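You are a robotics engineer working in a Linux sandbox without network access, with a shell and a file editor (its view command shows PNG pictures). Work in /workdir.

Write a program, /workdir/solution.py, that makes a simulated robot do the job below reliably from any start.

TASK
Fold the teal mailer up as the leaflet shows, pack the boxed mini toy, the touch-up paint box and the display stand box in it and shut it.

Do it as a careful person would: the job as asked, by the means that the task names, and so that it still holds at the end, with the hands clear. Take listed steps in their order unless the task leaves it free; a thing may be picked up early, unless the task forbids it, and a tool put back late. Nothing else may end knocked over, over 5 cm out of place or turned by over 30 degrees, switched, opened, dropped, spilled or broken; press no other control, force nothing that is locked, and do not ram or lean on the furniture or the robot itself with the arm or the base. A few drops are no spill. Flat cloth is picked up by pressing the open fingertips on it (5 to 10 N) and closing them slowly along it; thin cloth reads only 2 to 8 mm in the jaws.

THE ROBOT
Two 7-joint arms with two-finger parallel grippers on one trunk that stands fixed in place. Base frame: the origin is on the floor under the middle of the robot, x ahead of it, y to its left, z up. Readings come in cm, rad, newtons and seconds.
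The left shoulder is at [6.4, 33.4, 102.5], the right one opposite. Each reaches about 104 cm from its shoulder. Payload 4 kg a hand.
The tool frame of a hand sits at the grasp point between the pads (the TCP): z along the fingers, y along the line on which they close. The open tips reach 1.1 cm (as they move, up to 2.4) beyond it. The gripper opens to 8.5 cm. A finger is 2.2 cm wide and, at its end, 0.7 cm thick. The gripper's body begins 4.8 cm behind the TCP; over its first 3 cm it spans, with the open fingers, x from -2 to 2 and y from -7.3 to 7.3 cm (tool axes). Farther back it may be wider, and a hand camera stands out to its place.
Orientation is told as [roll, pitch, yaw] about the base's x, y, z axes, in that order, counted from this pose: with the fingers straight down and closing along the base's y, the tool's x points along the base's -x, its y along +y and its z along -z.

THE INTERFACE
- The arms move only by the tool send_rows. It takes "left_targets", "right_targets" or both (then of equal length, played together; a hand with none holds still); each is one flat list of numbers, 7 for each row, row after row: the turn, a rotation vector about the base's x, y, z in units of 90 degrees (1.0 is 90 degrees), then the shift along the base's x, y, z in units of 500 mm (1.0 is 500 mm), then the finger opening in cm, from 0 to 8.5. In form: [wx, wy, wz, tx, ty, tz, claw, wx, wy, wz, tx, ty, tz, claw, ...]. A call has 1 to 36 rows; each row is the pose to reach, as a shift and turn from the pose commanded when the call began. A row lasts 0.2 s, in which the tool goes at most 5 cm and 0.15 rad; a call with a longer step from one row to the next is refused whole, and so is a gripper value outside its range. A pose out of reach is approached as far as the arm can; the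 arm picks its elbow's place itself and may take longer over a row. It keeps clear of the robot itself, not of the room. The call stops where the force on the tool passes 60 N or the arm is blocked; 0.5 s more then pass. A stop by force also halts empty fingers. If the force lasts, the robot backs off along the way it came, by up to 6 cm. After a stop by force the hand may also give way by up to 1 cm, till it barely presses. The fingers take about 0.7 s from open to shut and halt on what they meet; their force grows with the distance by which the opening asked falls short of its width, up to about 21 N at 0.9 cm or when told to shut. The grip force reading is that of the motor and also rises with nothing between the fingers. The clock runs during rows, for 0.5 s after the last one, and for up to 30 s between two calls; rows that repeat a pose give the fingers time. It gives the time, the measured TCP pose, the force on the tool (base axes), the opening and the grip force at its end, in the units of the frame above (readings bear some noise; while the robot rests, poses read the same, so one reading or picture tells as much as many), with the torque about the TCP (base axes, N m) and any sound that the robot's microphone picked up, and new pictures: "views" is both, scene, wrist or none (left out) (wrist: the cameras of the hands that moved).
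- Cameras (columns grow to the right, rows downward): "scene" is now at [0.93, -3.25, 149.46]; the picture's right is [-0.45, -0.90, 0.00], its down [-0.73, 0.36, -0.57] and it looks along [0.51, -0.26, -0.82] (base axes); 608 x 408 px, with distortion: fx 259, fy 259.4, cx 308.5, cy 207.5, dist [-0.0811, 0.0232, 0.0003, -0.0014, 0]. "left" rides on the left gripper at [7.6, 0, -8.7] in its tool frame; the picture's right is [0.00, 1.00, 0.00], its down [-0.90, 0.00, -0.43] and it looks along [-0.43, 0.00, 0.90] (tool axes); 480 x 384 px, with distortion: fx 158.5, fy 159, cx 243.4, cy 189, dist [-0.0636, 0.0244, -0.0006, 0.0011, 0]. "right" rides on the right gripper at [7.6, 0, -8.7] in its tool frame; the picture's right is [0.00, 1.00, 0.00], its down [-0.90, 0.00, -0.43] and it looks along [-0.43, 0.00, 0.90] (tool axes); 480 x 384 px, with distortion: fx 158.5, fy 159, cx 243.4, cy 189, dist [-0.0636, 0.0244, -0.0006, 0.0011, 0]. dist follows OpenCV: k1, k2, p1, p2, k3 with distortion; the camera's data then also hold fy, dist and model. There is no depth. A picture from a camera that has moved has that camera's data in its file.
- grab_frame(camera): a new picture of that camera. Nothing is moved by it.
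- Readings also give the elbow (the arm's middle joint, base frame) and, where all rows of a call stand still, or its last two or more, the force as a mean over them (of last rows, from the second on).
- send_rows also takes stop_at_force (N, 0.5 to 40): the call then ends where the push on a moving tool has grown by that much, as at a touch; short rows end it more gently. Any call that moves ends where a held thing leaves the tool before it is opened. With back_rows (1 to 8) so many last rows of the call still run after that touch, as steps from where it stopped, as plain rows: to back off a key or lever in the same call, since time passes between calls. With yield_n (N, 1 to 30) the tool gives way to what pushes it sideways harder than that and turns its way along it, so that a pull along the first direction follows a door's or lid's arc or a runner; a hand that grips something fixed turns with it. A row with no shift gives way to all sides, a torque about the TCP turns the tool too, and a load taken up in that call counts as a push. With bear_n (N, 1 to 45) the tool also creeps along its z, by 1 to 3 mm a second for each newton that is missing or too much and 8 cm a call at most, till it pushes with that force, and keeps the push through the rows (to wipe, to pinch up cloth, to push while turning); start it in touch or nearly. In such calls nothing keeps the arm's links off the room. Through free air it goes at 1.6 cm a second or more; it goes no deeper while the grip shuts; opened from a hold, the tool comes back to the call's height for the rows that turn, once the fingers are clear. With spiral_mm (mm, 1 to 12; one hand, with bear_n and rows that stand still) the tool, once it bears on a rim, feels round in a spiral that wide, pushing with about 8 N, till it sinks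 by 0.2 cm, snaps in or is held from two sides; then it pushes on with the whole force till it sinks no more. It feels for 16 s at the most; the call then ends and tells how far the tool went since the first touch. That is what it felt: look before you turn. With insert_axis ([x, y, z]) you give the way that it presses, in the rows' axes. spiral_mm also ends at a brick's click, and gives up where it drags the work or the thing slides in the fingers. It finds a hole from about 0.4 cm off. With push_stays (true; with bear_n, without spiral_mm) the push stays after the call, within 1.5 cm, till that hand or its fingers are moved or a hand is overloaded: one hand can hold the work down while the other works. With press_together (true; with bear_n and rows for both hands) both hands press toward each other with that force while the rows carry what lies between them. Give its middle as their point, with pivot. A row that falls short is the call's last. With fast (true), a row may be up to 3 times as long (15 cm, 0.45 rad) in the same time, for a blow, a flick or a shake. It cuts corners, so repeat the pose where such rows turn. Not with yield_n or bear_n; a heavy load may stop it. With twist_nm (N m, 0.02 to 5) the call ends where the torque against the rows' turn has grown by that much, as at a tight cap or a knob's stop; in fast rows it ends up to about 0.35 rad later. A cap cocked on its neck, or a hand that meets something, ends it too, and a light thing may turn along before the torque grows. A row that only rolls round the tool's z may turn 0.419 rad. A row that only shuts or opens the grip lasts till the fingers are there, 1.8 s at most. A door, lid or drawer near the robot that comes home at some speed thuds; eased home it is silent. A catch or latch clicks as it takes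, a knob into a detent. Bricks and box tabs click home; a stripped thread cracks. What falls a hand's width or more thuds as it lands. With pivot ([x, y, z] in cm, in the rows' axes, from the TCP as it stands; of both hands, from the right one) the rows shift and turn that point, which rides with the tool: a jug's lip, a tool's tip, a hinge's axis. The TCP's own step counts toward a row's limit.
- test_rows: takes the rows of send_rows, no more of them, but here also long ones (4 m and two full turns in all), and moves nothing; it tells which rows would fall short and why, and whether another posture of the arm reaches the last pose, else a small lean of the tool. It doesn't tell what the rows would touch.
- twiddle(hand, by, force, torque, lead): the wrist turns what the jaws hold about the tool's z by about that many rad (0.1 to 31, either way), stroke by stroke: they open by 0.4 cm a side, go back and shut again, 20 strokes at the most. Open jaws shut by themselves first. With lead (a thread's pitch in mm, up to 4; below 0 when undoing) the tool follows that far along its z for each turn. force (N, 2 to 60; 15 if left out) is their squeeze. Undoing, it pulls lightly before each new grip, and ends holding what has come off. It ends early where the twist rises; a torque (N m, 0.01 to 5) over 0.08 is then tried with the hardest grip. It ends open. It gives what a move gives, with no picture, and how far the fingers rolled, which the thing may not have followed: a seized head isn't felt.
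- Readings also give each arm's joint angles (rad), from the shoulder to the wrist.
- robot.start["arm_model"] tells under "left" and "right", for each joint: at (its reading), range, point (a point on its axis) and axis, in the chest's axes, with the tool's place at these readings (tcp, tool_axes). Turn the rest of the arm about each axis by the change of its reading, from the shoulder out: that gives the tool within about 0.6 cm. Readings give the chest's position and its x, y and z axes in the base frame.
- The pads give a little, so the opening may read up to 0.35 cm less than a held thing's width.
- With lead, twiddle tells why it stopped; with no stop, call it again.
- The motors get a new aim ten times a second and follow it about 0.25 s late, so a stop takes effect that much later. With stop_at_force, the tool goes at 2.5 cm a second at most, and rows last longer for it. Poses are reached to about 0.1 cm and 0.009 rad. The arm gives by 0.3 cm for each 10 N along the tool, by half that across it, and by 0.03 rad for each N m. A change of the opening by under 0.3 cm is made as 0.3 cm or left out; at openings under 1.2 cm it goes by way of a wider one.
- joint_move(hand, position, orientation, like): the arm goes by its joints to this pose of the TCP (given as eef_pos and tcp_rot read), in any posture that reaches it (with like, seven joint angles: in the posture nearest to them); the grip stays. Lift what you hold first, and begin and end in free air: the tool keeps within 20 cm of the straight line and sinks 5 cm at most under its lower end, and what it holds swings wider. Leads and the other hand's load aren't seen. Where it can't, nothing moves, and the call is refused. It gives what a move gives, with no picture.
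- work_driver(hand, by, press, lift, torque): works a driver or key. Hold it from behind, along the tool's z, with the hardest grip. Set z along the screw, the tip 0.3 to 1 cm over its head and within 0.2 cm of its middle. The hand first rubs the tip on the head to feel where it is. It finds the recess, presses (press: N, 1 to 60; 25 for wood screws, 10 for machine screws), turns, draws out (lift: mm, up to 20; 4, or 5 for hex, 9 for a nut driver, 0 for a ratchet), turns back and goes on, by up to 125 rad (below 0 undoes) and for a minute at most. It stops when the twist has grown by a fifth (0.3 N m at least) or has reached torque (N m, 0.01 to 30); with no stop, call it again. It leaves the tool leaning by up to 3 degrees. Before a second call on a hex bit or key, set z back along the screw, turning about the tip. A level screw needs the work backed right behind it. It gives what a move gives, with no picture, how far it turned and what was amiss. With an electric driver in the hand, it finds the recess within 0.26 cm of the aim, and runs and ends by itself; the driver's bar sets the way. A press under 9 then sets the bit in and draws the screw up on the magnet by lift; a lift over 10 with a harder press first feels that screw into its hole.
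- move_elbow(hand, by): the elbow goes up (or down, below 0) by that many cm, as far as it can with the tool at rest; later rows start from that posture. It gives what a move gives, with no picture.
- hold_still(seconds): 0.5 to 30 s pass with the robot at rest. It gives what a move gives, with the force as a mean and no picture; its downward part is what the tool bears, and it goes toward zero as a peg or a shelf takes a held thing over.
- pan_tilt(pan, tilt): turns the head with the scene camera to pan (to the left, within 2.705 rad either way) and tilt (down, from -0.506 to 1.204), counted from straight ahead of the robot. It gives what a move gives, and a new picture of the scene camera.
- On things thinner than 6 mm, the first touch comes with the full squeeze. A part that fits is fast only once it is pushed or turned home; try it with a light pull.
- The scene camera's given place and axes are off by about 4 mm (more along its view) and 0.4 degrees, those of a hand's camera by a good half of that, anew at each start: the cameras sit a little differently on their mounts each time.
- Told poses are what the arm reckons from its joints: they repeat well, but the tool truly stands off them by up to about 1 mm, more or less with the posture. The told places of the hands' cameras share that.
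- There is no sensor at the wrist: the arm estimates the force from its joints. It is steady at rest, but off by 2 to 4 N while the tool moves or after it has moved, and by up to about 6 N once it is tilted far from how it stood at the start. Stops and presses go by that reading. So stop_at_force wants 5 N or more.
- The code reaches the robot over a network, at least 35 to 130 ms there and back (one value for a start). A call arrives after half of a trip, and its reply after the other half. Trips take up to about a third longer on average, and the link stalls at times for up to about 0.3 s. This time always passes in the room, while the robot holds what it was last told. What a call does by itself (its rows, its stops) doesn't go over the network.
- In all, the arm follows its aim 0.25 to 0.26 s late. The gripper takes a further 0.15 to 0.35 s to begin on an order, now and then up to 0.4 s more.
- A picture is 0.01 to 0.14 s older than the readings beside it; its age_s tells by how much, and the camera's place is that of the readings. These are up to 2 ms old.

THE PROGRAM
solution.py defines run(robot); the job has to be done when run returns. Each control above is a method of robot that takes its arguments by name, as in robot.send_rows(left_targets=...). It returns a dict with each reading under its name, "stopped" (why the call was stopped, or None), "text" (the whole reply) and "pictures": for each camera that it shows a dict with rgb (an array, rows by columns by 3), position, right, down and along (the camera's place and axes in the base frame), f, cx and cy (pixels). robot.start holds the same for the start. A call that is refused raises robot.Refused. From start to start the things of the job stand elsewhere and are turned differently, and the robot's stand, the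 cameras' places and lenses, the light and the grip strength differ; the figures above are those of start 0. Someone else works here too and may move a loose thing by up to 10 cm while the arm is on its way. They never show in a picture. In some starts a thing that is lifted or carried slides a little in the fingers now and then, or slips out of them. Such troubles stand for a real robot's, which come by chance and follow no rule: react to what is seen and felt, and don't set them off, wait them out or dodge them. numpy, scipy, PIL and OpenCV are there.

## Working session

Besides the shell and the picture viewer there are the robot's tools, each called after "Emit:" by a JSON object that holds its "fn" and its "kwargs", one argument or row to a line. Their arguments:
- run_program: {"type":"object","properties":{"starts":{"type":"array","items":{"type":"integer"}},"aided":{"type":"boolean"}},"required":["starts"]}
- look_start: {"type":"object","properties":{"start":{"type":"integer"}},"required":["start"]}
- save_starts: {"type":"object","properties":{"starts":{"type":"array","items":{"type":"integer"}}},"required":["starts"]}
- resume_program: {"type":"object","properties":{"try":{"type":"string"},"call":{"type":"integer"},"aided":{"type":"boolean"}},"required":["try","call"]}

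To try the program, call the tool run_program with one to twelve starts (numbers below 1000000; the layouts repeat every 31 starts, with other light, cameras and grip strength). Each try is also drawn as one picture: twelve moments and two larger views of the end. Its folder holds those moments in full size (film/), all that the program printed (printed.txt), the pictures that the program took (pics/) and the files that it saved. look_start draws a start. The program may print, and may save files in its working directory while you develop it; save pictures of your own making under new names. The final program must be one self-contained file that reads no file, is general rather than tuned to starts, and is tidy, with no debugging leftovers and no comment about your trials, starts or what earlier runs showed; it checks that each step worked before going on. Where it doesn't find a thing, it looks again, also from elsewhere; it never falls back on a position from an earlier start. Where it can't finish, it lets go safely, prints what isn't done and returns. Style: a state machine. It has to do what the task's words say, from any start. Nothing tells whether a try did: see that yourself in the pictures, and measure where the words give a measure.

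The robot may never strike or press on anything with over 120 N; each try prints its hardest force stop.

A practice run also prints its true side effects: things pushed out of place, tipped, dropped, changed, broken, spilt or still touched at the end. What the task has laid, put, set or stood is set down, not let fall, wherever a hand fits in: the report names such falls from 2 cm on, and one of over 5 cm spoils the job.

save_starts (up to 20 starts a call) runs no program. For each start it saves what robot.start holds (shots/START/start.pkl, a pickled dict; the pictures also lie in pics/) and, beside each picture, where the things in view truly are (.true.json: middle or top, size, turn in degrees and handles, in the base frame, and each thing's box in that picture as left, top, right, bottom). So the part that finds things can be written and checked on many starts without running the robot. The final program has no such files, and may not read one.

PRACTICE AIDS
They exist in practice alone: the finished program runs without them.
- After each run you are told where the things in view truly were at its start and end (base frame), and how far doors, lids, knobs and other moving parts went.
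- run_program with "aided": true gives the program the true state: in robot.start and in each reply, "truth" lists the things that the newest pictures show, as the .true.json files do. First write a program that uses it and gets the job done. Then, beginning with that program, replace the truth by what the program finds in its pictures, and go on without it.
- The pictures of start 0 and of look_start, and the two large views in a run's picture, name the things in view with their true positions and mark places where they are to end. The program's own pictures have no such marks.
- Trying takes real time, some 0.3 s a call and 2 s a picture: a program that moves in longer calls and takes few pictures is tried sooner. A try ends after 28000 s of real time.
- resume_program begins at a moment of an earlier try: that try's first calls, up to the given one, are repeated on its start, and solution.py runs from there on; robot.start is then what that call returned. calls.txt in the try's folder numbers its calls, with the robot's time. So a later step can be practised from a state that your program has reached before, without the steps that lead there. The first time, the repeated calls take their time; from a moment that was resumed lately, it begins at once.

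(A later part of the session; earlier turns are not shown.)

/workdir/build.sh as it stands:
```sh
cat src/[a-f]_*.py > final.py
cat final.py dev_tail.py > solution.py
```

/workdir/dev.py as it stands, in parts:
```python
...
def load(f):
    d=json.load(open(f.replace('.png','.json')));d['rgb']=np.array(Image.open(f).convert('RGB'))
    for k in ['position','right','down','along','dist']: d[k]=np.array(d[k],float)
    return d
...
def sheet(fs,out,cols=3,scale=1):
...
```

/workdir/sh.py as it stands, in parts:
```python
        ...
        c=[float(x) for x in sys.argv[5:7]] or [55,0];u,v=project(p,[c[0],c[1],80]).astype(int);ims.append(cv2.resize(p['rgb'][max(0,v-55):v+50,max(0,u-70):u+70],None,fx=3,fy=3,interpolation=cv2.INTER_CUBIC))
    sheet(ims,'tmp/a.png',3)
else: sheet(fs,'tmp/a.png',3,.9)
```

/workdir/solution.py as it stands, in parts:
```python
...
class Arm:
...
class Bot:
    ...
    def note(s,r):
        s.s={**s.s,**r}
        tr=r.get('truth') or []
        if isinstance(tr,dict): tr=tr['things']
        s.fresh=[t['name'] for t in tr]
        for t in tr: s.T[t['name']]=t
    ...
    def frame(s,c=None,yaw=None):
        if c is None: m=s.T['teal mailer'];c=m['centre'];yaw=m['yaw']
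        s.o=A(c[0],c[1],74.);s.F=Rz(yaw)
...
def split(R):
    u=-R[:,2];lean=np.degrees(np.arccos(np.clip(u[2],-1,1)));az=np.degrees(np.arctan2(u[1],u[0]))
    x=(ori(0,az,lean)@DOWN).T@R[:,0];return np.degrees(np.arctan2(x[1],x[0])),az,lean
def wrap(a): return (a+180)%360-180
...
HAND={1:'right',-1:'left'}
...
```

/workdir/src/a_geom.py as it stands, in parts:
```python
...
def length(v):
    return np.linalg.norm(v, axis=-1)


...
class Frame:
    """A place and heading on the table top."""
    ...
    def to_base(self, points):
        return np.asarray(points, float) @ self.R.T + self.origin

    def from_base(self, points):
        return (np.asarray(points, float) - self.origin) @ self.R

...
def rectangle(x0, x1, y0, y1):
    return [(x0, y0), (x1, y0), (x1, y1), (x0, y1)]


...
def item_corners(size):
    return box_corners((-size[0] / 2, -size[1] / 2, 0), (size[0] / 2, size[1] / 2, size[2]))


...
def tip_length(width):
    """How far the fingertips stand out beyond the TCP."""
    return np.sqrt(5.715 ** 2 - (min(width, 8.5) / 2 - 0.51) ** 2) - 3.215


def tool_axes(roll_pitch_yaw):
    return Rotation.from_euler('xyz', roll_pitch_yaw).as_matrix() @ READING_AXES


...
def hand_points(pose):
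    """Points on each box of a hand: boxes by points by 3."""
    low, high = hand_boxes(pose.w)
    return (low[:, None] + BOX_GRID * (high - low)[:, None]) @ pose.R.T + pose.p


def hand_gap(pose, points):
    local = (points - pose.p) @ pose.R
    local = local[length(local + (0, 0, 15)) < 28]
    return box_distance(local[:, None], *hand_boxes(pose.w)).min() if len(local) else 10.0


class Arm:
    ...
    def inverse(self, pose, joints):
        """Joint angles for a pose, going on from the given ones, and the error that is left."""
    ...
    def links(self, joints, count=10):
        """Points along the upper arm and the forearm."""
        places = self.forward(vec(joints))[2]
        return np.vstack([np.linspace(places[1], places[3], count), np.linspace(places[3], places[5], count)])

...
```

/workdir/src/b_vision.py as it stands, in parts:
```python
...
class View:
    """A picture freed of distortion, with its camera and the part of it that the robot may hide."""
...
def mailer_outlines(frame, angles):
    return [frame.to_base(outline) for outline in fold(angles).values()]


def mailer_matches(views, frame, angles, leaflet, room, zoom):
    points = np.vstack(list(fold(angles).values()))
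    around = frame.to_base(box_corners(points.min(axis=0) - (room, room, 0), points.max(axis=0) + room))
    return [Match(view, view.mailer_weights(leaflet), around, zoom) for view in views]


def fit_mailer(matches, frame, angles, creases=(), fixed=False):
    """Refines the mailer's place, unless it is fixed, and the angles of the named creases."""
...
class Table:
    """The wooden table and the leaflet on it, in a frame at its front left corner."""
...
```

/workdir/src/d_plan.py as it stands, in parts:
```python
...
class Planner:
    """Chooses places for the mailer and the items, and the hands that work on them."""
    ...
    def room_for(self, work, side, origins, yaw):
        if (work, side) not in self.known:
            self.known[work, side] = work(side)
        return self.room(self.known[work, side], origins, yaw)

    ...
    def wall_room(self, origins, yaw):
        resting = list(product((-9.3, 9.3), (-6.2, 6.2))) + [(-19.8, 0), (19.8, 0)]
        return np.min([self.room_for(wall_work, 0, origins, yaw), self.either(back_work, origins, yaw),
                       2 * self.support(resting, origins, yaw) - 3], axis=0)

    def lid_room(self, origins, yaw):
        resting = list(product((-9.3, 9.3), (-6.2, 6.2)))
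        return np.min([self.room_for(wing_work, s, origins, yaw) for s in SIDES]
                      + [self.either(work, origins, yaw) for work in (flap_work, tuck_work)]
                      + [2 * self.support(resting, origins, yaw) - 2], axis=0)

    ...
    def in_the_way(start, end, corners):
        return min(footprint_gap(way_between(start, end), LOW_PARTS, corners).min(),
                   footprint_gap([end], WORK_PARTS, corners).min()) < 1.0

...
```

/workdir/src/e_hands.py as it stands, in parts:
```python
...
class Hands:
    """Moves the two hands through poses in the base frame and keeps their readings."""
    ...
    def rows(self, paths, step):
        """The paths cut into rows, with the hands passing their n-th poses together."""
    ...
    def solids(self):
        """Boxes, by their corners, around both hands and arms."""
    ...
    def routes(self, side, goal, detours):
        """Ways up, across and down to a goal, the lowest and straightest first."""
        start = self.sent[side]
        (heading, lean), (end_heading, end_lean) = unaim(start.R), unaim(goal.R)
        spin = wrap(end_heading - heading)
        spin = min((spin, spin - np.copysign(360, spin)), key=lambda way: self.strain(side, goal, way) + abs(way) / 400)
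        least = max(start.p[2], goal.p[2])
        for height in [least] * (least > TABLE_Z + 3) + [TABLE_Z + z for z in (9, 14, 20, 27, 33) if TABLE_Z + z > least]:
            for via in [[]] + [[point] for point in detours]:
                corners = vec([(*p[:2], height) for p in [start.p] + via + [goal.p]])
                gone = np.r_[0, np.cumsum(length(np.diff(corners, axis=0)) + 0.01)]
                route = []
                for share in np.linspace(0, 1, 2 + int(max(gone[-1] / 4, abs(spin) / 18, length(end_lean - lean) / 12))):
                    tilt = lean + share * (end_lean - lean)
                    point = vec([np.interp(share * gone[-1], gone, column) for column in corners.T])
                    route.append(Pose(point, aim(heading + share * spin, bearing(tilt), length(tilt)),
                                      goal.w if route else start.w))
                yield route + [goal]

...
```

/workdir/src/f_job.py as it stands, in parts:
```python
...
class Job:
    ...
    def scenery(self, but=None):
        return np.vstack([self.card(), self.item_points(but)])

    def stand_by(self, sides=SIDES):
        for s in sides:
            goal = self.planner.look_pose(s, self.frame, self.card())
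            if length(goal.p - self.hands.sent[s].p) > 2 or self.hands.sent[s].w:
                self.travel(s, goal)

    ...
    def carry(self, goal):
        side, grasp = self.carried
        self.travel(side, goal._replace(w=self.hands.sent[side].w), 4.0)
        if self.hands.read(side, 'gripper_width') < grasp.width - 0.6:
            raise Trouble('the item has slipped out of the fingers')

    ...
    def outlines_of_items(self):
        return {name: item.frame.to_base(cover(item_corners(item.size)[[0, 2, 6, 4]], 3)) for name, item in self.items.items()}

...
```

```bash
cd /workdir && cat > dev_tail.py <<'E'


# ================================================================ DEVELOPMENT ONLY
import base64, pickle, time, traceback
RESUME = None
STOP_AT = None
#HOOK
LOG = open('log.txt', 'w')
def log(*a):
    print(*a, file=LOG, flush=True)
def f1(v, n=1):
    return '[' + ' '.join(f'{x:.{n}f}' for x in np.ravel(v)) + ']'
TRUE = {'front': 'front wall', 'back': 'back wall', 'lid': 'lid', 'flap': 'lid flap'}
for _s in SIDES:
    for _a, _b in (('front ear', 'front ear'), ('back ear', 'back ear'), ('outer', 'outer wall'), ('top', 'wall top'), ('inner', 'inner wall'), ('wing', 'lid wing')):
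        TRUE[_a, _s] = HAND[_s] + ' ' + _b
def short(k):
    return k if isinstance(k, str) else ''.join(w[0] for w in k[0].split()) + 'RL'[k[1] < 0]
class Spy:
    def __init__(s, robot, n):
        s._r, s.start, s.Refused, s.n, s.truth, s.job, s.t = robot, robot.start, robot.Refused, n, {}, None, 0
        s.see(robot.start)
    def see(s, r):
        s.t = r.get('time_s', s.t)
        for t in r.get('truth') or []:
            s.truth[t['name']] = dict(t, n=s.n)
    def __getattr__(s, name):
        f = getattr(s._r, name)
        def call(**k):
            who = '>'.join(x.name for x in traceback.extract_stack()[:-1] if x.name not in ('run', '<module>', 'wrapped', 'go', 'move') and x.filename == traceback.extract_stack()[-1].filename)
            try:
                r = f(**k)
            except s.Refused as e:
                log('   REFUSED', who, e); raise
            s.n += 1; s.see(r)
            if name != 'grab_frame':
                o = f'  {s.n} {who}'
                for h in HAND.values():
                    if h + '_targets' in k or name != 'send_rows':
                        R = tool_axes(r[h + '_tcp_rot']); w = r[h + '_gripper_width']; p = vec(r[h + '_eef_pos']) + R[:, 2] * tip_length(w)
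                        fr = s.job.frame if s.job and s.job.frame else Frame(0, 0, 0)
                        o += f" {h[0]}{len(k.get(h + '_targets', [])) // 7} p{f1(fr.from_base(p))} F{f1(vec(r[h + '_contact_force']) @ fr.R, 0)} w{w:.2f}"
                        q = vec(r[h + '_joint angles'])
                        if (np.abs(q) > (2.9, 2.1, 2.9, 2.45, 2.9, 1.95, 2.9)).any(): o += ' Q' + f1(q)
                log(o, *([r['stopped']] if r['stopped'] else []), *[l for l in r['text'].splitlines() if l.startswith('heard')])
            return r
        return call
def report(job, spy):
    if not job.frame: return ''
    o = f'M({job.frame.x:.1f} {job.frame.y:.1f} {job.frame.yaw:.0f})'
    m = spy.truth.get('teal mailer')
    if m and m['n'] > spy.n - 6:
        o += f" err{f1((vec(job.frame.x, job.frame.y, 0) - (*m['centre'][:2], 0)) @ job.frame.R[:, :2])} {wrap(job.frame.yaw - m['yaw']):.1f}" + (f" tilt{m['tilt']}" if m['tilt'] else '')
    o += ' fit%.2f' % getattr(job, 'fit', 0)
    for k, name in TRUE.items():
        t = spy.truth.get('teal mailer ' + name) or (spy.truth.get('teal mailer tuck flap') if k == 'flap' else None)
        est = job.angles.get(k, 0); tr = t['now'] if t and t['n'] > spy.n - 6 else None
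        if k in job.loose or (tr is not None and abs(tr - est) > 9):
            o += f' {short(k)}={est:.0f}' + (f'/{tr:.0f}' if tr is not None else '')
    for k, it in job.items.items():
        t = spy.truth.get(k)
        if t and t['n'] > spy.n - 6 and job.state in ('survey', 'clear the way', 'pack'):
            o += f" {k.split()[-2]}{f1(it.frame.origin[:2] - t['centre'][:2])}{wrap(2 * (it.frame.yaw - t['yaw'])) / 2:.0f}"
    for k in job.packed:
        t = spy.truth.get(k)
        if t and m and job.state in ('pack', 'lid place'):
            o += f" {k.split()[-2]}@{f1(Frame(*m['centre'][:2], m['yaw']).from_base(t['centre']))}{wrap(2 * (t['yaw'] - m['yaw'])) / 2:.0f}"
    return o
def freeze(x):
    if isinstance(x, Frame): return ('#F', x.x, x.y, x.yaw)
    if isinstance(x, Table): return ('#T', freeze(x.__dict__))
    if isinstance(x, Pose): return ('#P', [freeze(v) for v in x])
    if isinstance(x, Found): return ('#I', [freeze(v) for v in x])
    if isinstance(x, Counter): return ('#C', dict(x))
    if isinstance(x, dict): return {k: freeze(v) for k, v in x.items()}
    if isinstance(x, list): return [freeze(v) for v in x]
    if isinstance(x, tuple): return tuple(freeze(v) for v in x)
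    return x
def thaw(x):
    if isinstance(x, tuple) and x and isinstance(x[0], str) and x[0].startswith('#'):
        if x[0] == '#F': return Frame(*x[1:])
        if x[0] == '#C': return Counter(x[1])
        if x[0] == '#T':
            t = Table.__new__(Table); t.__dict__ = thaw(x[1]); return t
        return {'#P': Pose, '#I': Found}[x[0]](*thaw(x[1]))
    if isinstance(x, dict): return {k: thaw(v) for k, v in x.items()}
    if isinstance(x, list): return [thaw(v) for v in x]
    if isinstance(x, tuple): return tuple(thaw(v) for v in x)
    return x
class Halt(BaseException): pass
def run(robot):
    memory = pickle.loads(base64.b64decode(RESUME)) if RESUME else None
    spy = Spy(robot, memory['n'] if memory else 0)
    if memory: spy.start = memory['start']
    job = spy.job = Job(spy); first = {k: v for k, v in spy.start.items() if k not in ('pictures', 'truth')}; saved = {}; t0 = time.time()
    if memory:
        job.__dict__.update(thaw(memory['job'])); job.tries[job.state] -= 1
        job.hands.sent, job.hands.readings, job.hands.clicks = thaw(memory['sent']), memory['readings'], memory['clicks']
        job.planner = Planner(job.hands.arms, job.table)
    trail = []
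    def wrapper(name, f):
        def wrapped():
            saved[spy.n] = saved.get(spy.n) or dict(n=spy.n, start=first, sent=freeze(job.hands.sent), clicks=job.hands.clicks,
                readings={k: v for k, v in job.hands.readings.items() if k not in ('pictures', 'truth')},
                job=freeze({k: v for k, v in job.__dict__.items() if k not in ('robot', 'hands', 'states', 'planner', 'views')}))
            pickle.dump(saved, open('ckpt.pkl', 'wb'))
            if name == STOP_AT: raise Halt
            n = spy.n
            try:
                return f()
            except Exception as e:
                log('!!', name, spy.n, repr(e)); raise
            finally:
                if spy.n > n:
                    log(f'== {name} {n}-{spy.n} t{spy.t:.0f}', report(job, spy)); trail.append(f'{name[:6]}{n}')
        return wrapped
    job.states = {k: wrapper(k, f) for k, f in job.states.items()}
    try:
        job.run()
    except Halt:
        pass
    except Exception:
        print(traceback.format_exc()[-700:]); log(traceback.format_exc())
    log('real %.0f s' % (time.time() - t0))
E
cat > res.py <<'E'
# python3 res.py RUN CALL [STOP_STATE] : builds solution.py for resume;  python3 res.py - [STOP] plain dev build
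import sys,glob,pickle,base64,os
os.system('sh build.sh');s=open('solution.py').read();h=''
if sys.argv[1]!='-':
    d=glob.glob(f'runs/{sys.argv[1]}_*')[0];c=pickle.load(open(glob.glob(d+'/**/ckpt.pkl',recursive=True)[0],'rb'));m=c[int(sys.argv[2])]
    h=f"RESUME={base64.b64encode(pickle.dumps(m))!r}\n";print(d,m['job']['state']);stop=sys.argv[3:]
else: stop=sys.argv[2:]
if stop: h+=f'STOP_AT={stop[0]!r}\n'
open('solution.py','w').write(s.replace('#HOOK',h))
E
cat > mock2.py <<'E'
# offline kinematic run of the job with ideal vision/physics:  python3 mock2.py 0 1 2 ...
import sys,pickle,json,time,glob,numpy as np
np.set_printoptions(suppress=True,linewidth=200,precision=1)
exec(''.join(open(f).read() for f in sorted(glob.glob('src/[a-f]_*.py'))))
def start(n):
    st=pickle.load(open(f'shots/{n}/start.pkl','rb'));T={}
    for c in['scene','left','right']:
        for t in json.load(open(f'shots/{n}/pics/000_{c}.true.json'))['things']: T[t['name']]=t
    return st,T
class Robot:
    class Refused(Exception): pass
    def __init__(s,n):
        s.start,s.T=start(n);s.s=dict(s.start,text='');s.arm={h:Arm(s.start,h) for h in HAND.values()};s.n=0;s.rows=0;s.warn={}
        s.cmd={h:(vec(s.start[h+'_eef_pos']),tool_axes(s.start[h+'_tcp_rot'])) for h in s.arm}
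    def hand(s,h):
        p,R=s.cmd[h];w=min(8.5,s.s[h+'_gripper_width']);return Pose(p+R[:,2]*tip_length(w),R,w)
    def tell(s,kind,val):
        import traceback
        who='>'.join(x.name for x in traceback.extract_stack()[:-2] if x.name not in('run','<module>','go','move','main','travel') or (x.name=='travel' and x.line==''))[:60]
        k=(who,kind);s.warn[k]=min(s.warn.get(k,99),val)
    def send_rows(s,**k):
        s.n+=1;c0=dict(s.cmd);rows={h:vec(k[h+'_targets']).reshape(-1,7) for h in s.arm if h+'_targets' in k}
        import traceback
        free=any(x.name=='travel' for x in traceback.extract_stack());job=s.job
        sc=job.scenery(getattr(job,'picking',None)) if free and job.frame else None
        for h,r in rows.items():
            d=np.diff(np.vstack([np.zeros(7),r]),axis=0)
            if length(d[:,3:6]).max()*50>5: s.tell('STEP',0)
        for i in range(len(next(iter(rows.values())))):
            s.rows+=1
            for h,r in rows.items():
                p,R=c0[h];x=r[i];s.cmd[h]=p+x[3:6]*50,Rotation.from_rotvec(x[:3]*np.pi/2).as_matrix()@R;s.s[h+'_gripper_width']=x[6]
                q,e=s.arm[h].inverse(s.hand(h),s.s[h+'_joint angles']);s.s[h+'_joint angles']=q
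                s.s[h+'_eef_pos']=s.cmd[h][0];s.s[h+'_tcp_rot']=Rotation.from_matrix(s.cmd[h][1]@READING_AXES).as_euler('xyz')
                if e>6e-3: s.tell(h[0]+' ik',-e*30)
                for j in(0,2,4,6):
                    if abs(q[j])>3.03: s.tell(h[0]+f' j{j+1}',3.05-abs(q[j]))
                if job.table:
                    g=job.table.gap(hand_points(s.hand(h))).min()
                    if g<.5: s.tell(h[0]+' leaflet',g)
                    g=job.table.gap(s.arm[h].links(q)).min()-5.5
                    if g<.5: s.tell(h[0]+' arm-leaflet',g)
                if sc is not None:
                    g=hand_gap(s.hand(h),sc)
                    if g<.15: s.tell(h[0]+' scenery',g)
            l,r=s.hand('left'),s.hand('right');a,b=(s.arm[h].links(s.s[h+'_joint angles']) for h in('left','right'))
            g=min(hand_gap(l,hand_points(r).reshape(-1,3)),hand_gap(l,b)-5.5,hand_gap(r,a)-5.5,length(a[:,None]-b).min()-11)
            if g<1: s.tell('hands',g)
        return dict(s.s)
    def __getattr__(s,n): return lambda **k: dict(s.s)
class MHands(Hands):
    def force(s,side): return vec(0,0,20)
    def grip(s,side,w):
        Hands.grip(s,side,w);return w+.9 if w>1 else .3
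    def read(s,side,name):
        v=Hands.read(s,side,name);return v+.9 if name=='gripper_width' and s.robot.job.carried else v
exec(open('mockjob.py').read())
def main(n):
    r=Robot(n);j=r.job=MJob(r);j.hands=MHands(r);t0=time.time();j.note=[]
    j.run();print(n,f'calls {r.n} rows {r.rows} cpu {time.time()-t0:.0f}s',*j.note)
    for k,v in r.warn.items(): print('     ',*k,'%.1f'%v)
    return j
if __name__=='__main__':
    for n in sys.argv[1:]: main(int(n))
E
cat > mockjob.py <<'E'
class MJob(Job):
    def view(s,camera='scene'): return None
    def survey(s):
        m=s.robot.T['teal mailer'];s.frame=Frame(*m['centre'][:2],m['yaw']);pic=s.robot.start['pictures']['scene']
        v=View(pic,s.hands.solids());f=fit_mailer(mailer_matches([v],s.frame,{},None,4,3),s.frame,{})[0]
        s.table=Table(View(pic,s.hands.solids(),(f,s.frame)),s.frame);s.planner=Planner(s.hands.arms,s.table)
        s.true={k:Found(Frame(*s.robot.T[k]['centre'][:2],s.robot.T[k]['yaw']),ITEMS[k],1,1) for k in ITEMS};s.first=dict(s.true),s.frame;s.places=[]
        s.look();s.find_items(None);return 'clear the way'
    def look(s): s.stand_by()
    def check_unmoved(s): pass
    def find_items(s,v): s.items={k:f for k,f in s.true.items() if k not in s.packed}
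    def pick(s,name,grasp):
        global find_item
        find_item=lambda *a,**k:s.true[name]
        s.picking=name;Job.pick(s,name,grasp);s.picking=None
    def park(s,name,*a):
        ok=Job.park(s,name,*a);s.note.append(('park ' if ok else 'NOPARK ')+name.split()[-2]+('*' if s.state=='pack' else ''))
        if ok: s.true[name]=s.items[name]
        return ok
    def lock(s,side):
        Job.lock(s,side);return True
    def front_wall(s):
        s.edge=s.frame;s.er=max(s.planner.room_for(front_work,x,s.frame.origin,s.frame.yaw)[0] for x in SIDES);r=Job.front_wall(s)
        if r: s.note.append('edge(%.0f %.0f %.0f)r%.1f'%(s.frame.x,s.frame.y,s.frame.yaw,s.er))
        return r
    def carry_mailer(s,p):
        for k,c in s.outlines_of_items().items():
            if s.planner.in_the_way(s.frame,p,c) and s.state=='work place': s.note.append('HIT '+k.split()[-2])
        s.places.append(p);s.note.append('carry(%.0f %.0f %.0f)r%.1f/%.1f'%(p.x,p.y,p.yaw,s.planner.wall_room(p.origin,p.yaw)[0],s.planner.lid_room(p.origin,p.yaw)[0]));Job.carry_mailer(s,p)
E
timeout 550 python3 mock2.py 21 0
```

```text
Traceback (most recent call last):
  File "/workdir/mock2.py", line 64, in <module>
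    for n in sys.argv[1:]: main(int(n))
                           ~~~~^^^^^^^^
  File "/workdir/mock2.py", line 60, in main
    j.run();print(n,f'calls {r.n} rows {r.rows} cpu {time.time()-t0:.0f}s',*j.note)
    ~~~~~^^
  File "<string>", line 1125, in run
  File "<string>", line 8, in survey
  File "<string>", line 9, in look
  File "<string>", line 1159, in stand_by
  File "<string>", line 1230, in travel
  File "<string>", line 1086, in travel
  File "<string>", line 1045, in routes
TypeError: can't multiply sequence by non-int of type 'numpy.bool'
```

```bash
cd /workdir && sed -i "s/for height in \[least\] \* (least > TABLE_Z + 3) +/for height in [least] * int(least > TABLE_Z + 3) +/" src/e_hands.py && python3 - <<'E'
s=open('mock2.py').read()
s=s.replace("exec(''.join(open(f).read() for f in sorted(glob.glob('src/[a-f]_*.py'))))","for f in sorted(glob.glob('src/[a-f]_*.py')): exec(compile(open(f).read(),f,'exec'))")
s=s.replace("exec(open('mockjob.py').read())","exec(compile(open('mockjob.py').read(),'mockjob.py','exec'))")
open('mock2.py','w').write(s)
E
export OMP_NUM_THREADS=1; timeout 550 python3 mock2.py 21 0 2>&1 | tail -60
```

```text
      shut l j5 -1.3
      shut>lift l j5 -1.2
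      shut>look>stand_by l j5 -1.3
The mailer is folded, packed and shut.
0 calls 327 rows 3788 cpu 74s park mini park mini park mini park mini park mini park mini park mini park mini edge(56 -31 -29)r15.5 carry(48 -13 -79)r2.5/0.7 park stand* park paint* carry(49 -17 -74)r-1.0/4.0
      clear_the_way>park>park>pick>pick hands -6.6
      clear_the_way>park>park>pick>pick>grip>grip hands -0.3
      clear_the_way>park>park>carry hands -1.4
      clear_the_way>park>park>carry r leaflet -2.6
      clear_the_way>park>park>put_down>grip>grip r leaflet -0.3
      clear_the_way>park>park>put_down>grip>grip hands -1.2
      clear_the_way>park>park>put_down r leaflet -0.3
      clear_the_way>park>park>put_down hands -3.2
      clear_the_way>look>stand_by r leaflet -0.3
      clear_the_way>look>stand_by hands -6.6
      clear_the_way>park>park>pick>pick r ik -5.4
      clear_the_way>park>park>pick>pick r leaflet -0.8
      clear_the_way>park>park>pick>pick>grip>grip r leaflet -0.3
      work_place>carry_mailer>carry_mailer>hold_front_wall>approac hands -3.6
      work_place>carry_mailer>carry_mailer>hold_front_wall hands -3.3
      work_place>carry_mailer>carry_mailer>hold_front_wall>grip>gr hands -2.3
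      work_place>carry_mailer>carry_mailer hands -2.3
      side_walls>look>stand_by l j7 -1.1
      side_walls>hold_front_wall>approach l j7 -1.1
      side_walls>hold_front_wall l j7 -0.3
      side_walls>hold_front_wall>grip>grip l j7 -0.3
      side_walls l j7 -0.4
      side_walls>release_front_wall>grip>grip l j7 -0.3
      side_walls>release_front_wall>lift l j7 -0.3
      pack>pick>pick l j7 -1.0
      pack>pick>pick l leaflet -0.6
      pack>pick>pick>grip>grip l j7 -0.5
      pack>pick>pick>grip>grip l leaflet -0.6
      pack>carry l j7 -0.5
      pack>carry l leaflet -0.4
      pack l j5 -0.0
      pack>put_down>grip>grip l j5 -0.0
      pack>put_down l j5 -0.0
      pack>lift l j5 -0.0
      lid_place>look>stand_by l j5 -1.3
      lid_place>carry_mailer>carry_mailer l j5 -1.3
      lid_place>carry_mailer>carry_mailer>look>stand_by l j5 -1.3
      wings>hold_front_wall>approach l j5 -1.8
      wings>hold_front_wall l j5 -2.0
      wings>hold_front_wall>grip>grip l j5 -1.9
      wings>stroke>approach r ik -0.2
      wings>stroke r j7 -0.2
      wings>release_front_wall>grip>grip l j5 -1.9
      wings>release_front_wall>lift l j5 -1.9
      wings>look>stand_by l j5 -2.1
      wings>stroke>approach l j5 -1.9
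      wings>stroke l j5 -3.1
      flap>approach l j5 -1.2
      flap l j5 -1.4
      flap>grip>grip l j5 -1.2
      flap>stand_by l j5 -1.5
      shut>approach l j5 -1.9
      shut l j5 -2.0
      shut>lift l j5 -1.9
      shut>look>stand_by l j5 -1.7
```

```bash
cd /workdir && cat > lay.py <<'E'
import sys
exec(open('mock2.py').read().split("if __name__")[0])
def draw(j,S=3.2,title=''):
    im=np.full((int(105*S),int(130*S),3),255,np.uint8)
    px=lambda p:np.round(np.c_[(55-np.atleast_2d(p)[:,1]),(112-np.atleast_2d(p)[:,0])]*S).astype(np.int32)
    t=j.table;cv2.fillPoly(im,[px(t.frame.to_base([(0,0,0),(t.width,0,0),(t.width,t.depth,0),(0,t.depth,0)]))],(235,215,170))
    cv2.fillConvexPoly(im,cv2.convexHull(px(t.leaflet)),(170,170,170))
    for o in mailer_outlines(j.first[1],{}): cv2.fillConvexPoly(im,cv2.convexHull(px(o)),(60,170,170))
    for fr,c in[(getattr(j,'edge',None),(0,0,255))]+[(p,(200,0,0)) for p in j.places]:
        if fr:
            for k,o in zip(PANELS,mailer_outlines(fr,{})):
                if k=='base' or k[0] in('outer','inner') or (c[2] and k in('front','lid','flap')): cv2.polylines(im,[px(o)],True,c,1)
    for (k,c) in zip(ITEMS,[(255,100,0),(150,0,200),(220,200,0)]):
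        cv2.fillConvexPoly(im,cv2.convexHull(px(j.first[0][k].frame.to_base(item_corners(ITEMS[k])))),c)
        cv2.polylines(im,[cv2.convexHull(px(j.true[k].frame.to_base(item_corners(ITEMS[k]))))],True,c,2)
    for s in SIDES:
        c=px(j.hands.arms[s].shoulder)[0];cv2.circle(im,tuple(map(int,c)),int(72*S),(200,200,255),1)
    cv2.putText(im,title,(5,22),0,.8,(0,0,0),2);cv2.rectangle(im,(0,0),im.shape[1::-1],(0,0,0));return im
if __name__=='__main__':
    from dev import sheet
    ims=[]
    for n in range(31):
        r=Robot(n);j=r.job=MJob(r);j.hands=MHands(r);j.look=lambda:0;j.survey();ims.append(draw(j,2.2,str(n)))
    sheet(ims,'tmp/a.png',6)
E
python3 lay.py
```

```text
(no output)
```

View /workdir/tmp/a.png

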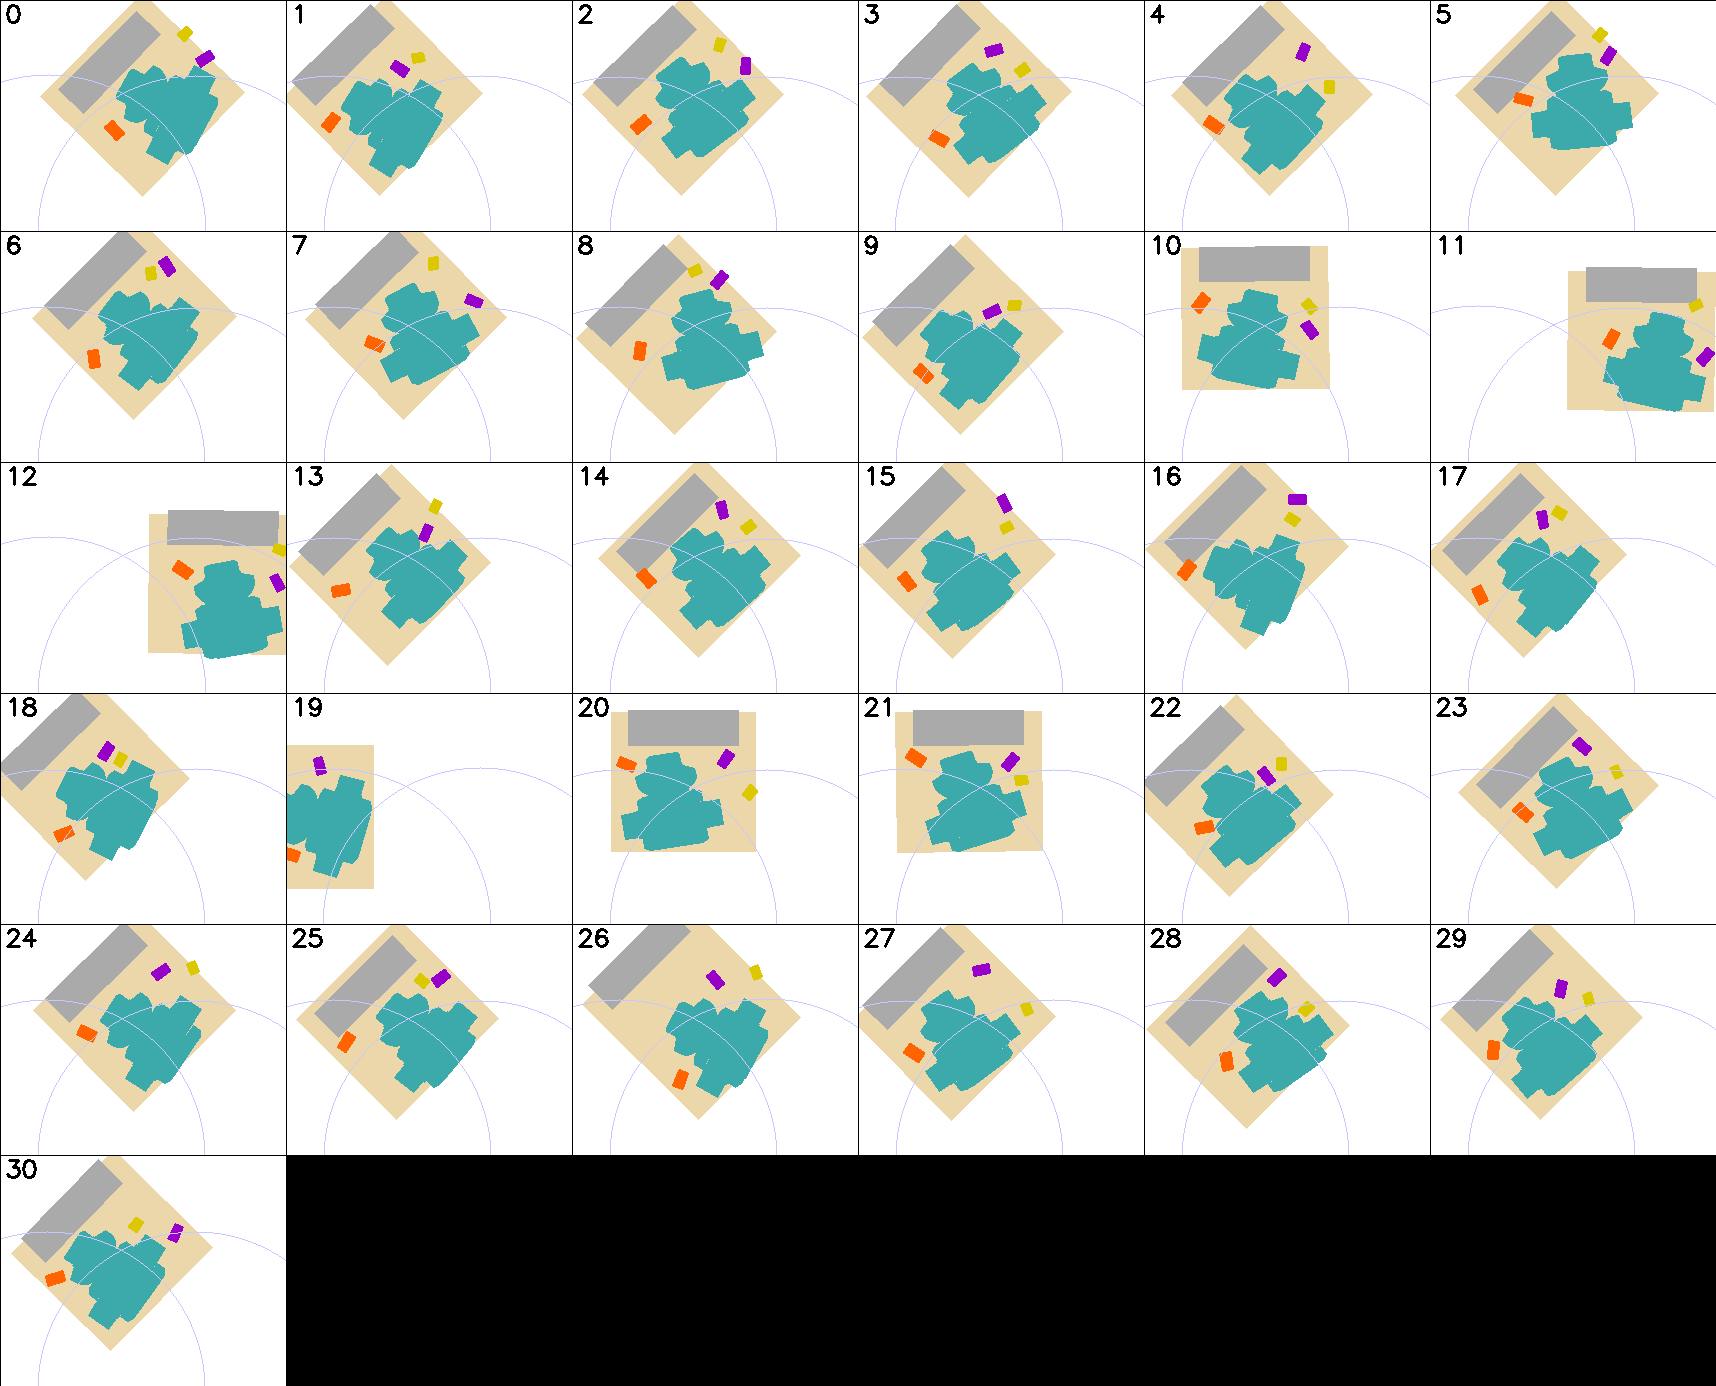

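```bash
cd /workdir && python3 - <<'E'
s=open('dev_tail.py').read()
s=s.replace("""                        if (np.abs(q) >""","""                        JOINTS.append((s.n, h, q))
                        if (np.abs(q) >""").replace("class Spy:","JOINTS = []\nclass Spy:").replace("    log('real %.0f s'","    pickle.dump(JOINTS, open('joints.pkl', 'wb'))\n    log('real %.0f s'")
open('dev_tail.py','w').write(s)
E
python3 res.py -
```

```text
(no output)
```

Emit:
{"fn": "run_program", "kwargs": {
  "starts": [21],
  "aided": true
}}

```text
start 21: the program ran to its end; ended at 332 s after 164 calls; force stops 0; side effects: none; picture: runs/036_start21/film.png
truly, at the start (base frame, cm): teal mailer middle [55.5, 1.6, 74.1], turned -72.0 degrees; boxed mini toy middle [82.6, 28.8, 75.3], turned -33.0 degrees; teal mailer inside top [55.9, 1.7, 74.3], turned -72.0 degrees; touch-up paint box middle [80.9, -13.9, 74.9], turned -131.0 degrees; display stand box middle [72.6, -19.1, 74.8], turned 2.0 degrees; teal mailer right front ear middle [50.4, -12.4, 74.1], turned to -0.0 degrees (shut 90.0, open 0.0); teal mailer right inner wall middle [61.4, -16.9, 74.1], turned to 0.0 degrees (shut 90.0, open 0.0); teal mailer right wall top middle [60.4, -13.6, 74.1], turned to 0.0 degrees (shut 90.0, open 0.0); teal mailer right outer wall middle [59.3, -10.3, 74.1], turned to 0.0 degrees (shut 90.0, open 0.0); teal mailer front wall middle [46.7, -1.2, 74.1], turned to 0.0 degrees (shut 90.0, open 0.0); teal mailer left front ear middle [43.2, 10.0, 74.1], turned to -0.0 degrees (shut 90.0, open 0.0); teal mailer left inner wall middle [49.6, 20.1, 74.1], turned to 0.0 degrees (shut 90.0, open 0.0); teal mailer right back ear middle [67.8, -6.8, 74.1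], turned to 0.0 degrees (shut 90.0, open 0.0); teal mailer left wall top middle [50.6, 16.8, 74.1], turned to 0.0 degrees (shut 90.0, open 0.0); teal mailer left outer wall middle [51.7, 13.5, 74.1], turned to 0.0 degrees (shut 90.0, open 0.0); teal mailer left back ear middle [60.7, 15.6, 74.1], turned to 0.0 degrees (shut 90.0, open 0.0)
truly, at the end (base frame, cm): teal mailer middle [54.6, 1.5, 77.0], turned -76.0 degrees; boxed mini toy middle [79.0, 28.6, 75.3], turned -94.0 degrees; teal mailer inside top [55.0, 1.6, 77.0], turned -76.0 degrees; touch-up paint box middle [80.9, -13.9, 74.9], turned -131.0 degrees; display stand box middle [72.6, -19.1, 74.8], turned 2.0 degrees; teal mailer right front ear middle [52.5, -11.1, 82.9], turned to -0.0 degrees (shut 90.0, open 0.0); teal mailer right inner wall middle [59.3, -17.3, 77.0], turned to 0.0 degrees (shut 90.0, open 0.0); teal mailer left inner wall middle [49.9, 20.3, 77.0], turned to -0.0 degrees (shut 90.0, open 0.0); teal mailer right wall top middle [58.5, -14.0, 77.0], turned to 0.0 degrees (shut 90.0, open 0.0); teal mailer left wall top middle [50.7, 17.0, 77.0], turned to -0.0 degrees (shut 90.0, open 0.0); teal mailer left front ear middle [46.8, 11.7, 82.9], turned to -0.0 degrees (shut 90.0, open 0.0); teal mailer right outer wall middle [57.7, -10.6, 77.0], turned to -0.0 degrees (shut 90.0, open 0.0); teal mailer left outer wall middle [51.6, 13.6, 77.0], turned to 0.0 degrees (shut 90.0, open 0.0); teal mailer left back ear middle [60.0, 15.0, 74.2], turned to 0.0 degrees (shut 90.0, open 0.0); teal mailer front wall middle [49.7, 0.3, 83.0], turned to 69.1 degrees (shut 90.0, open 0.0); teal mailer right back ear middle [65.7, -7.8, 74.2], turned to 0.1 degrees (shut 90.0, open 0.0)
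truly, parts that move: teal mailer right front ear turns from 90 (shut) to 0 (open) degrees: -0 at the start, -0 to -0 on the way, -0 at the end; teal mailer right inner wall turns from 90 (shut) to 0 (open) degrees: 0 at the start, 0 to 0 on the way, 0 at the end; teal mailer right wall top turns from 90 (shut) to 0 (open) degrees: 0 at the start, 0 to 0 on the way, 0 at the end; teal mailer right outer wall turns from 90 (shut) to 0 (open) degrees: 0 at the start, 0 to 1.8 on the way, -0 at the end; teal mailer front wall turns from 90 (shut) to 0 (open) degrees: 0 at the start, 0 to 125 on the way, 69.1 at the end; teal mailer left front ear turns from 90 (shut) to 0 (open) degrees: -0 at the start, -0 to -0 on the way, -0 at the end; teal mailer left inner wall turns from 90 (shut) to 0 (open) degrees: 0 at the start, 0 to 0 on the way, -0 at the end; teal mailer right back ear turns from 90 (shut) to 0 (open) degrees: 0 at the start, 0 to 0.1 on the way, 0.1 at the end
work place: the mailer does not look as it should
recovering: the mailer does not look as it should
back wall: the mailer has moved
recovering: the mailer does not look as it should
back wall: the mailer has moved
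recovering: the mailer does not look as it should
back wall: the mailer has moved
recovering: the mailer does not look as it should
back wall: the mailer has moved
recovering: the mailer does not look as it should
back wall: the mailer has moved
recovering: the mailer does not look as it should
Not done: back wall, ears, side walls, pack, lid place, wings, flap, shut
```

```bash
cd /workdir; ls runs/036_start21; head -100 runs/036_start21/log.txt | cut -c1-170; tail -1 runs/036_start21/log.txt
```

```text
calls.txt
ckpt.pkl
film
film.png
joints.pkl
log.txt
pics
printed.txt
solution.py
  2 survey>look>stand_by>travel>travel r23 p[19.7 -9.6 16.9] F[-2 0 1] w0.00
  3 survey>look>stand_by>travel>travel l26 p[-21.9 2.3 17.0] F[-2 1 -0] w0.00
== survey 0-7 t12 M(55.2 1.6 -72) err[-0.1 -0.3] -0.2 fit0.96 mini[-0.5 0.2]2 paint[-0.4 0.1]4 stand[-0.4 0.0]3
  8 clear_the_way>park>pick>travel>travel l30 p[-15.9 31.7 5.5] F[1 -2 -0] w7.72
  11 clear_the_way>park>pick l6 p[-17.9 34.0 1.2] F[1 -2 3] w7.68
  12 clear_the_way>park>pick>grip l7 p[-17.8 33.9 1.4] F[1 -1 -0] w4.11
  13 clear_the_way>park>pick l4 p[-17.8 33.9 4.7] F[0 -3 -0] w4.11
  14 clear_the_way>park>carry>travel>travel l12 p[-18.4 30.7 4.6] F[1 1 0] w4.11
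  15 clear_the_way>park>put_down l6 p[-18.4 30.7 1.3] F[1 0 1] w4.11
  16 clear_the_way>park>put_down>grip l6 p[-18.4 30.7 1.2] F[1 -0 2] w6.19
  17 clear_the_way>park>put_down l4 p[-18.4 30.7 4.3] F[0 0 0] w6.19
  18 clear_the_way>look>stand_by>travel>travel l23 p[-21.9 2.4 17.0] F[-0 0 2] w0.00
== clear the way 7-21 t43 M(55.2 1.6 -72) err[-0.0 -0.3] -0.2 fit0.97 mini[-0.6 0.0]1 paint[-0.4 0.1]5 stand[-0.4 0.1]6
  22 overhang>pin>approach>travel>travel l14 p[-3.1 3.5 9.9] F[-2 2 2] w0.00
  24 overhang>pin>approach>travel>travel l5 p[-3.1 3.5 1.4] F[-1 1 1] w0.00
  25 overhang>pin l3 p[-3.1 3.4 0.8] F[-3 -0 11] w0.00
  26 overhang l9 p[-5.1 -2.5 0.8] F[-1 7 10] w0.00
  27 overhang>lift l2 p[-3.6 2.4 4.0] F[0 -0 2] w0.00
  28 overhang>look>stand_by>travel>travel r4 p[19.8 -9.7 17.0] F[-0 -0 0] w0.00
  29 overhang>look>stand_by>travel>travel l15 p[-21.9 2.3 17.0] F[-0 -1 1] w0.00
== overhang 21-32 t60 M(50.1 1.4 -69) err[-0.2 -0.3] 0.2 fit0.97
  33 back_crease>pin>approach>travel>travel r18 p[4.1 10.2 10.0] F[-2 1 1] w0.00
  35 back_crease>pin>approach>travel>travel r5 p[4.0 10.2 0.8] F[-0 1 1] w0.00
  36 back_crease>pin r5 p[4.0 10.1 0.3] F[1 -4 28] w0.00
  37 back_crease>stroke>approach>travel>travel l28 p[-5.0 -15.0 -3.3] F[-0 -1 2] w0.00
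  38 back_crease>stroke l24 p[-5.0 -1.2 15.5] F[0 -1 0] w0.00
  39 back_crease>stroke>wait r0 p[4.0 10.2 0.4] F[0 -3 28] w0.00 l0 p[-5.0 -1.3 15.4] F[1 -1 1] w0.00
  40 back_crease>stroke l14 p[-5.0 -16.1 5.4] F[-1 1 1] w0.00
  41 back_crease>lift r3 p[4.0 9.8 8.0] F[-0 0 -0] w0.00
  42 back_crease>pin>approach>travel>travel r20 p[4.2 3.5 5.7] F[0 0 1] w0.00
  43 back_crease>pin r10 p[4.2 3.5 0.9] F[-0 -1 7] w0.00
  44 back_crease>lift r2 p[4.2 3.5 6.1] F[-0 -0 1] w0.00
  45 back_crease>look>stand_by>travel>travel r11 p[19.1 -10.9 17.0] F[-1 -1 0] w0.00
  46 back_crease>look>stand_by>travel>travel l26 p[-21.7 3.7 17.0] F[-1 0 1] w0.00 Q[-3.0 -0.5 -2.5 2.0 -1.0 1.2 2.5]
== back crease 32-49 t109 M(49.8 0.9 -68) err[-0.1 -0.4] 0.1 fit0.97 back=29/28
  50 front_wall>pin>approach>travel>travel r10 p[4.1 3.5 10.0] F[-1 -0 2] w0.00
  52 front_wall>pin>approach>travel>travel r5 p[4.1 3.5 1.4] F[-0 1 1] w0.00
  53 front_wall>pin r5 p[4.2 3.4 0.9] F[1 -4 28] w0.00
  54 front_wall>stroke>approach>travel>travel l30 p[-5.0 -15.0 -3.3] F[-0 -2 2] w0.00
  55 front_wall>stroke l24 p[-6.9 -3.1 3.0] F[-0 -4 8] w0.00
  56 front_wall>stroke>wait r0 p[4.0 3.8 0.9] F[-3 4 25] w0.00 l0 p[-6.9 -3.1 2.9] F[0 -4 7] w0.00
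  57 front_wall>stroke l7 p[-7.0 -11.7 7.4] F[1 1 1] w0.00
  58 front_wall>lift r3 p[4.3 3.2 9.0] F[-1 -1 1] w0.00
  59 front_wall>look>stand_by>travel>travel r10 p[18.8 -11.4 16.9] F[0 0 1] w0.00
  60 front_wall>look>stand_by>travel>travel l22 p[-21.6 4.2 17.0] F[-0 -0 2] w0.00 Q[-3.1 -0.4 -2.6 2.0 -1.0 1.2 2.4]
== front wall 49-63 t150 M(50.3 1.6 -74) err[-0.1 -0.4] 0.1 fit0.96 front=77/73 back=29/29
  64 work_place>carry_mailer>travel>travel l5 p[-20.6 6.0 21.0] F[-1 -1 1] w0.00
  65 work_place>carry_mailer>hold_front_wall>approach>travel>travel r14 p[3.7 -7.4 11.4] F[0 -1 0] w4.01
  67 work_place>carry_mailer>hold_front_wall>approach>travel>travel r3 p[3.7 -7.4 8.4] F[1 -1 -0] w4.01
  68 work_place>carry_mailer>hold_front_wall r6 p[3.7 -6.3 4.0] F[1 -2 2] w0.27
  69 work_place>carry_mailer>hold_front_wall>grip r5 p[3.7 -6.3 4.0] F[0 -2 1] w0.27
  70 work_place>carry_mailer r7 p[5.0 -1.9 4.1] F[-1 -2 1] w0.27
  71 work_place>carry_mailer>release_front_wall>grip r6 p[3.6 -6.3 4.0] F[-0 -1 0] w2.99
  72 work_place>carry_mailer>release_front_wall>lift r3 p[3.7 -6.3 11.1] F[1 -1 -1] w2.99
  73 work_place>carry_mailer>look>stand_by>travel>travel r13 p[20.1 -9.2 17.0] F[0 -0 1] w0.00
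  74 work_place>carry_mailer>look>stand_by>travel>travel l4 p[-22.0 1.7 16.9] F[1 -0 3] w0.00
  78 work_place>carry_mailer>look>stand_by>travel>travel r4 p[20.4 -8.2 17.0] F[0 -2 1] w0.00
  79 work_place>carry_mailer>look>stand_by>travel>travel l4 p[-21.9 0.7 16.9] F[-2 -2 2] w0.00
!! work place 82 Trouble('the mailer does not look as it should')
== work place 63-82 t182 M(58.4 2.4 -76) err[-0.0 3.9] -0.3 tilt27 fit0.72 front=77/69 back=29
  83 recover>let_go>grip r6 p[20.8 -8.2 17.0] F[0 -2 0] w2.01
  84 recover>let_go r5 p[20.8 -8.2 24.0] F[-0 1 0] w2.01
  85 recover>let_go>grip l6 p[-21.7 0.6 16.9] F[-2 -2 2] w2.01
  86 recover>let_go l5 p[-21.7 0.6 24.0] F[-0 1 2] w2.01
  87 recover>look>stand_by>travel>travel r6 p[20.4 -8.0 17.0] F[-1 -2 1] w0.00
  88 recover>look>stand_by>travel>travel l6 p[-22.0 0.5 16.9] F[-2 -0 2] w0.00
  95 back_wall>pin>approach>travel>travel r13 p[19.5 0.9 10.0] F[-0 -2 2] w0.00
!! back wall 96 Trouble('the mailer has moved')
== back wall 94-96 t212 M(58.4 2.4 -76) err[0.0 3.9] -0.2 tilt27 fit0.72 front=77/69 back=29
  97 recover>let_go>grip r6 p[19.5 0.9 10.0] F[1 -1 1] w2.01
  98 recover>let_go r5 p[19.6 0.9 17.0] F[1 -1 -0] w2.01
  99 recover>let_go>grip l6 p[-21.9 0.6 17.0] F[-3 0 -0] w2.01
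  100 recover>let_go l5 p[-22.0 0.5 24.0] F[-2 1 -1] w2.01
  101 recover>look>stand_by>travel>travel r11 p[20.5 -8.0 17.0] F[-1 -0 0] w0.00
  102 recover>look>stand_by>travel>travel l6 p[-22.0 0.6 17.0] F[-1 0 1] w0.00
  109 back_wall>pin>approach>travel>travel r13 p[19.6 0.9 9.9] F[-0 -1 -1] w0.00
!! back wall 110 Trouble('the mailer has moved')
== back wall 108-110 t236 M(58.4 2.4 -76) err[0.0 3.9] -0.2 tilt27 fit0.72 front=77/69 back=29
  111 recover>let_go>grip r6 p[19.6 0.9 10.0] F[0 -1 -2] w2.01
  112 recover>let_go r5 p[19.5 0.9 17.0] F[-1 0 0] w2.01
  113 recover>let_go>grip l6 p[-22.0 0.6 17.0] F[-0 1 0] w2.01
  114 recover>let_go l5 p[-22.0 0.5 24.0] F[-2 -0 1] w2.01
  115 recover>look>stand_by>travel>travel r11 p[20.5 -8.0 17.0] F[-0 -0 1] w0.00
  116 recover>look>stand_by>travel>travel l6 p[-22.0 0.5 16.9] F[-2 1 4] w0.00
  123 back_wall>pin>approach>travel>travel r13 p[19.5 0.9 10.0] F[0 -1 0] w0.00
!! back wall 124 Trouble('the mailer has moved')
== back wall 122-124 t262 M(58.4 2.4 -76) err[0.0 3.9] -0.2 tilt27 fit0.72 front=77/69 back=29
  125 recover>let_go>grip r6 p[19.5 0.9 10.0] F[0 -1 -0] w2.01
  126 recover>let_go r5 p[19.5 0.9 17.0] F[0 -1 0] w2.01
  127 recover>let_go>grip l6 p[-22.0 0.5 17.0] F[-3 1 3] w2.01
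  128 recover>let_go l5 p[-21.9 0.5 24.0] F[-1 0 -0] w2.01
  129 recover>look>stand_by>travel>travel r11 p[20.5 -8.1 17.0] F[1 -0 1] w0.00
  130 recover>look>stand_by>travel>travel l6 p[-22.0 0.5 16.9] F[1 2 1] w0.00
  137 back_wall>pin>approach>travel>travel r13 p[19.6 0.9 10.0] F[0 -0 0] w0.00
!! back wall 138 Trouble('the mailer has moved')
== back wall 136-138 t288 M(58.4 2.4 -76) err[0.0 3.9] -0.2 tilt27 fit0.72 front=77/69 back=29
  139 recover>let_go>grip r6 p[19.5 0.8 10.0] F[0 -0 0] w2.01
  140 recover>let_go r5 p[19.5 0.9 17.0] F[0 -1 1] w2.01
  141 recover>let_go>grip l6 p[-22.0 0.5 17.0] F[1 1 1] w2.01
  142 recover>let_go l5 p[-22.0 0.5 24.0] F[-1 -1 0] w2.01
real 393 s
```

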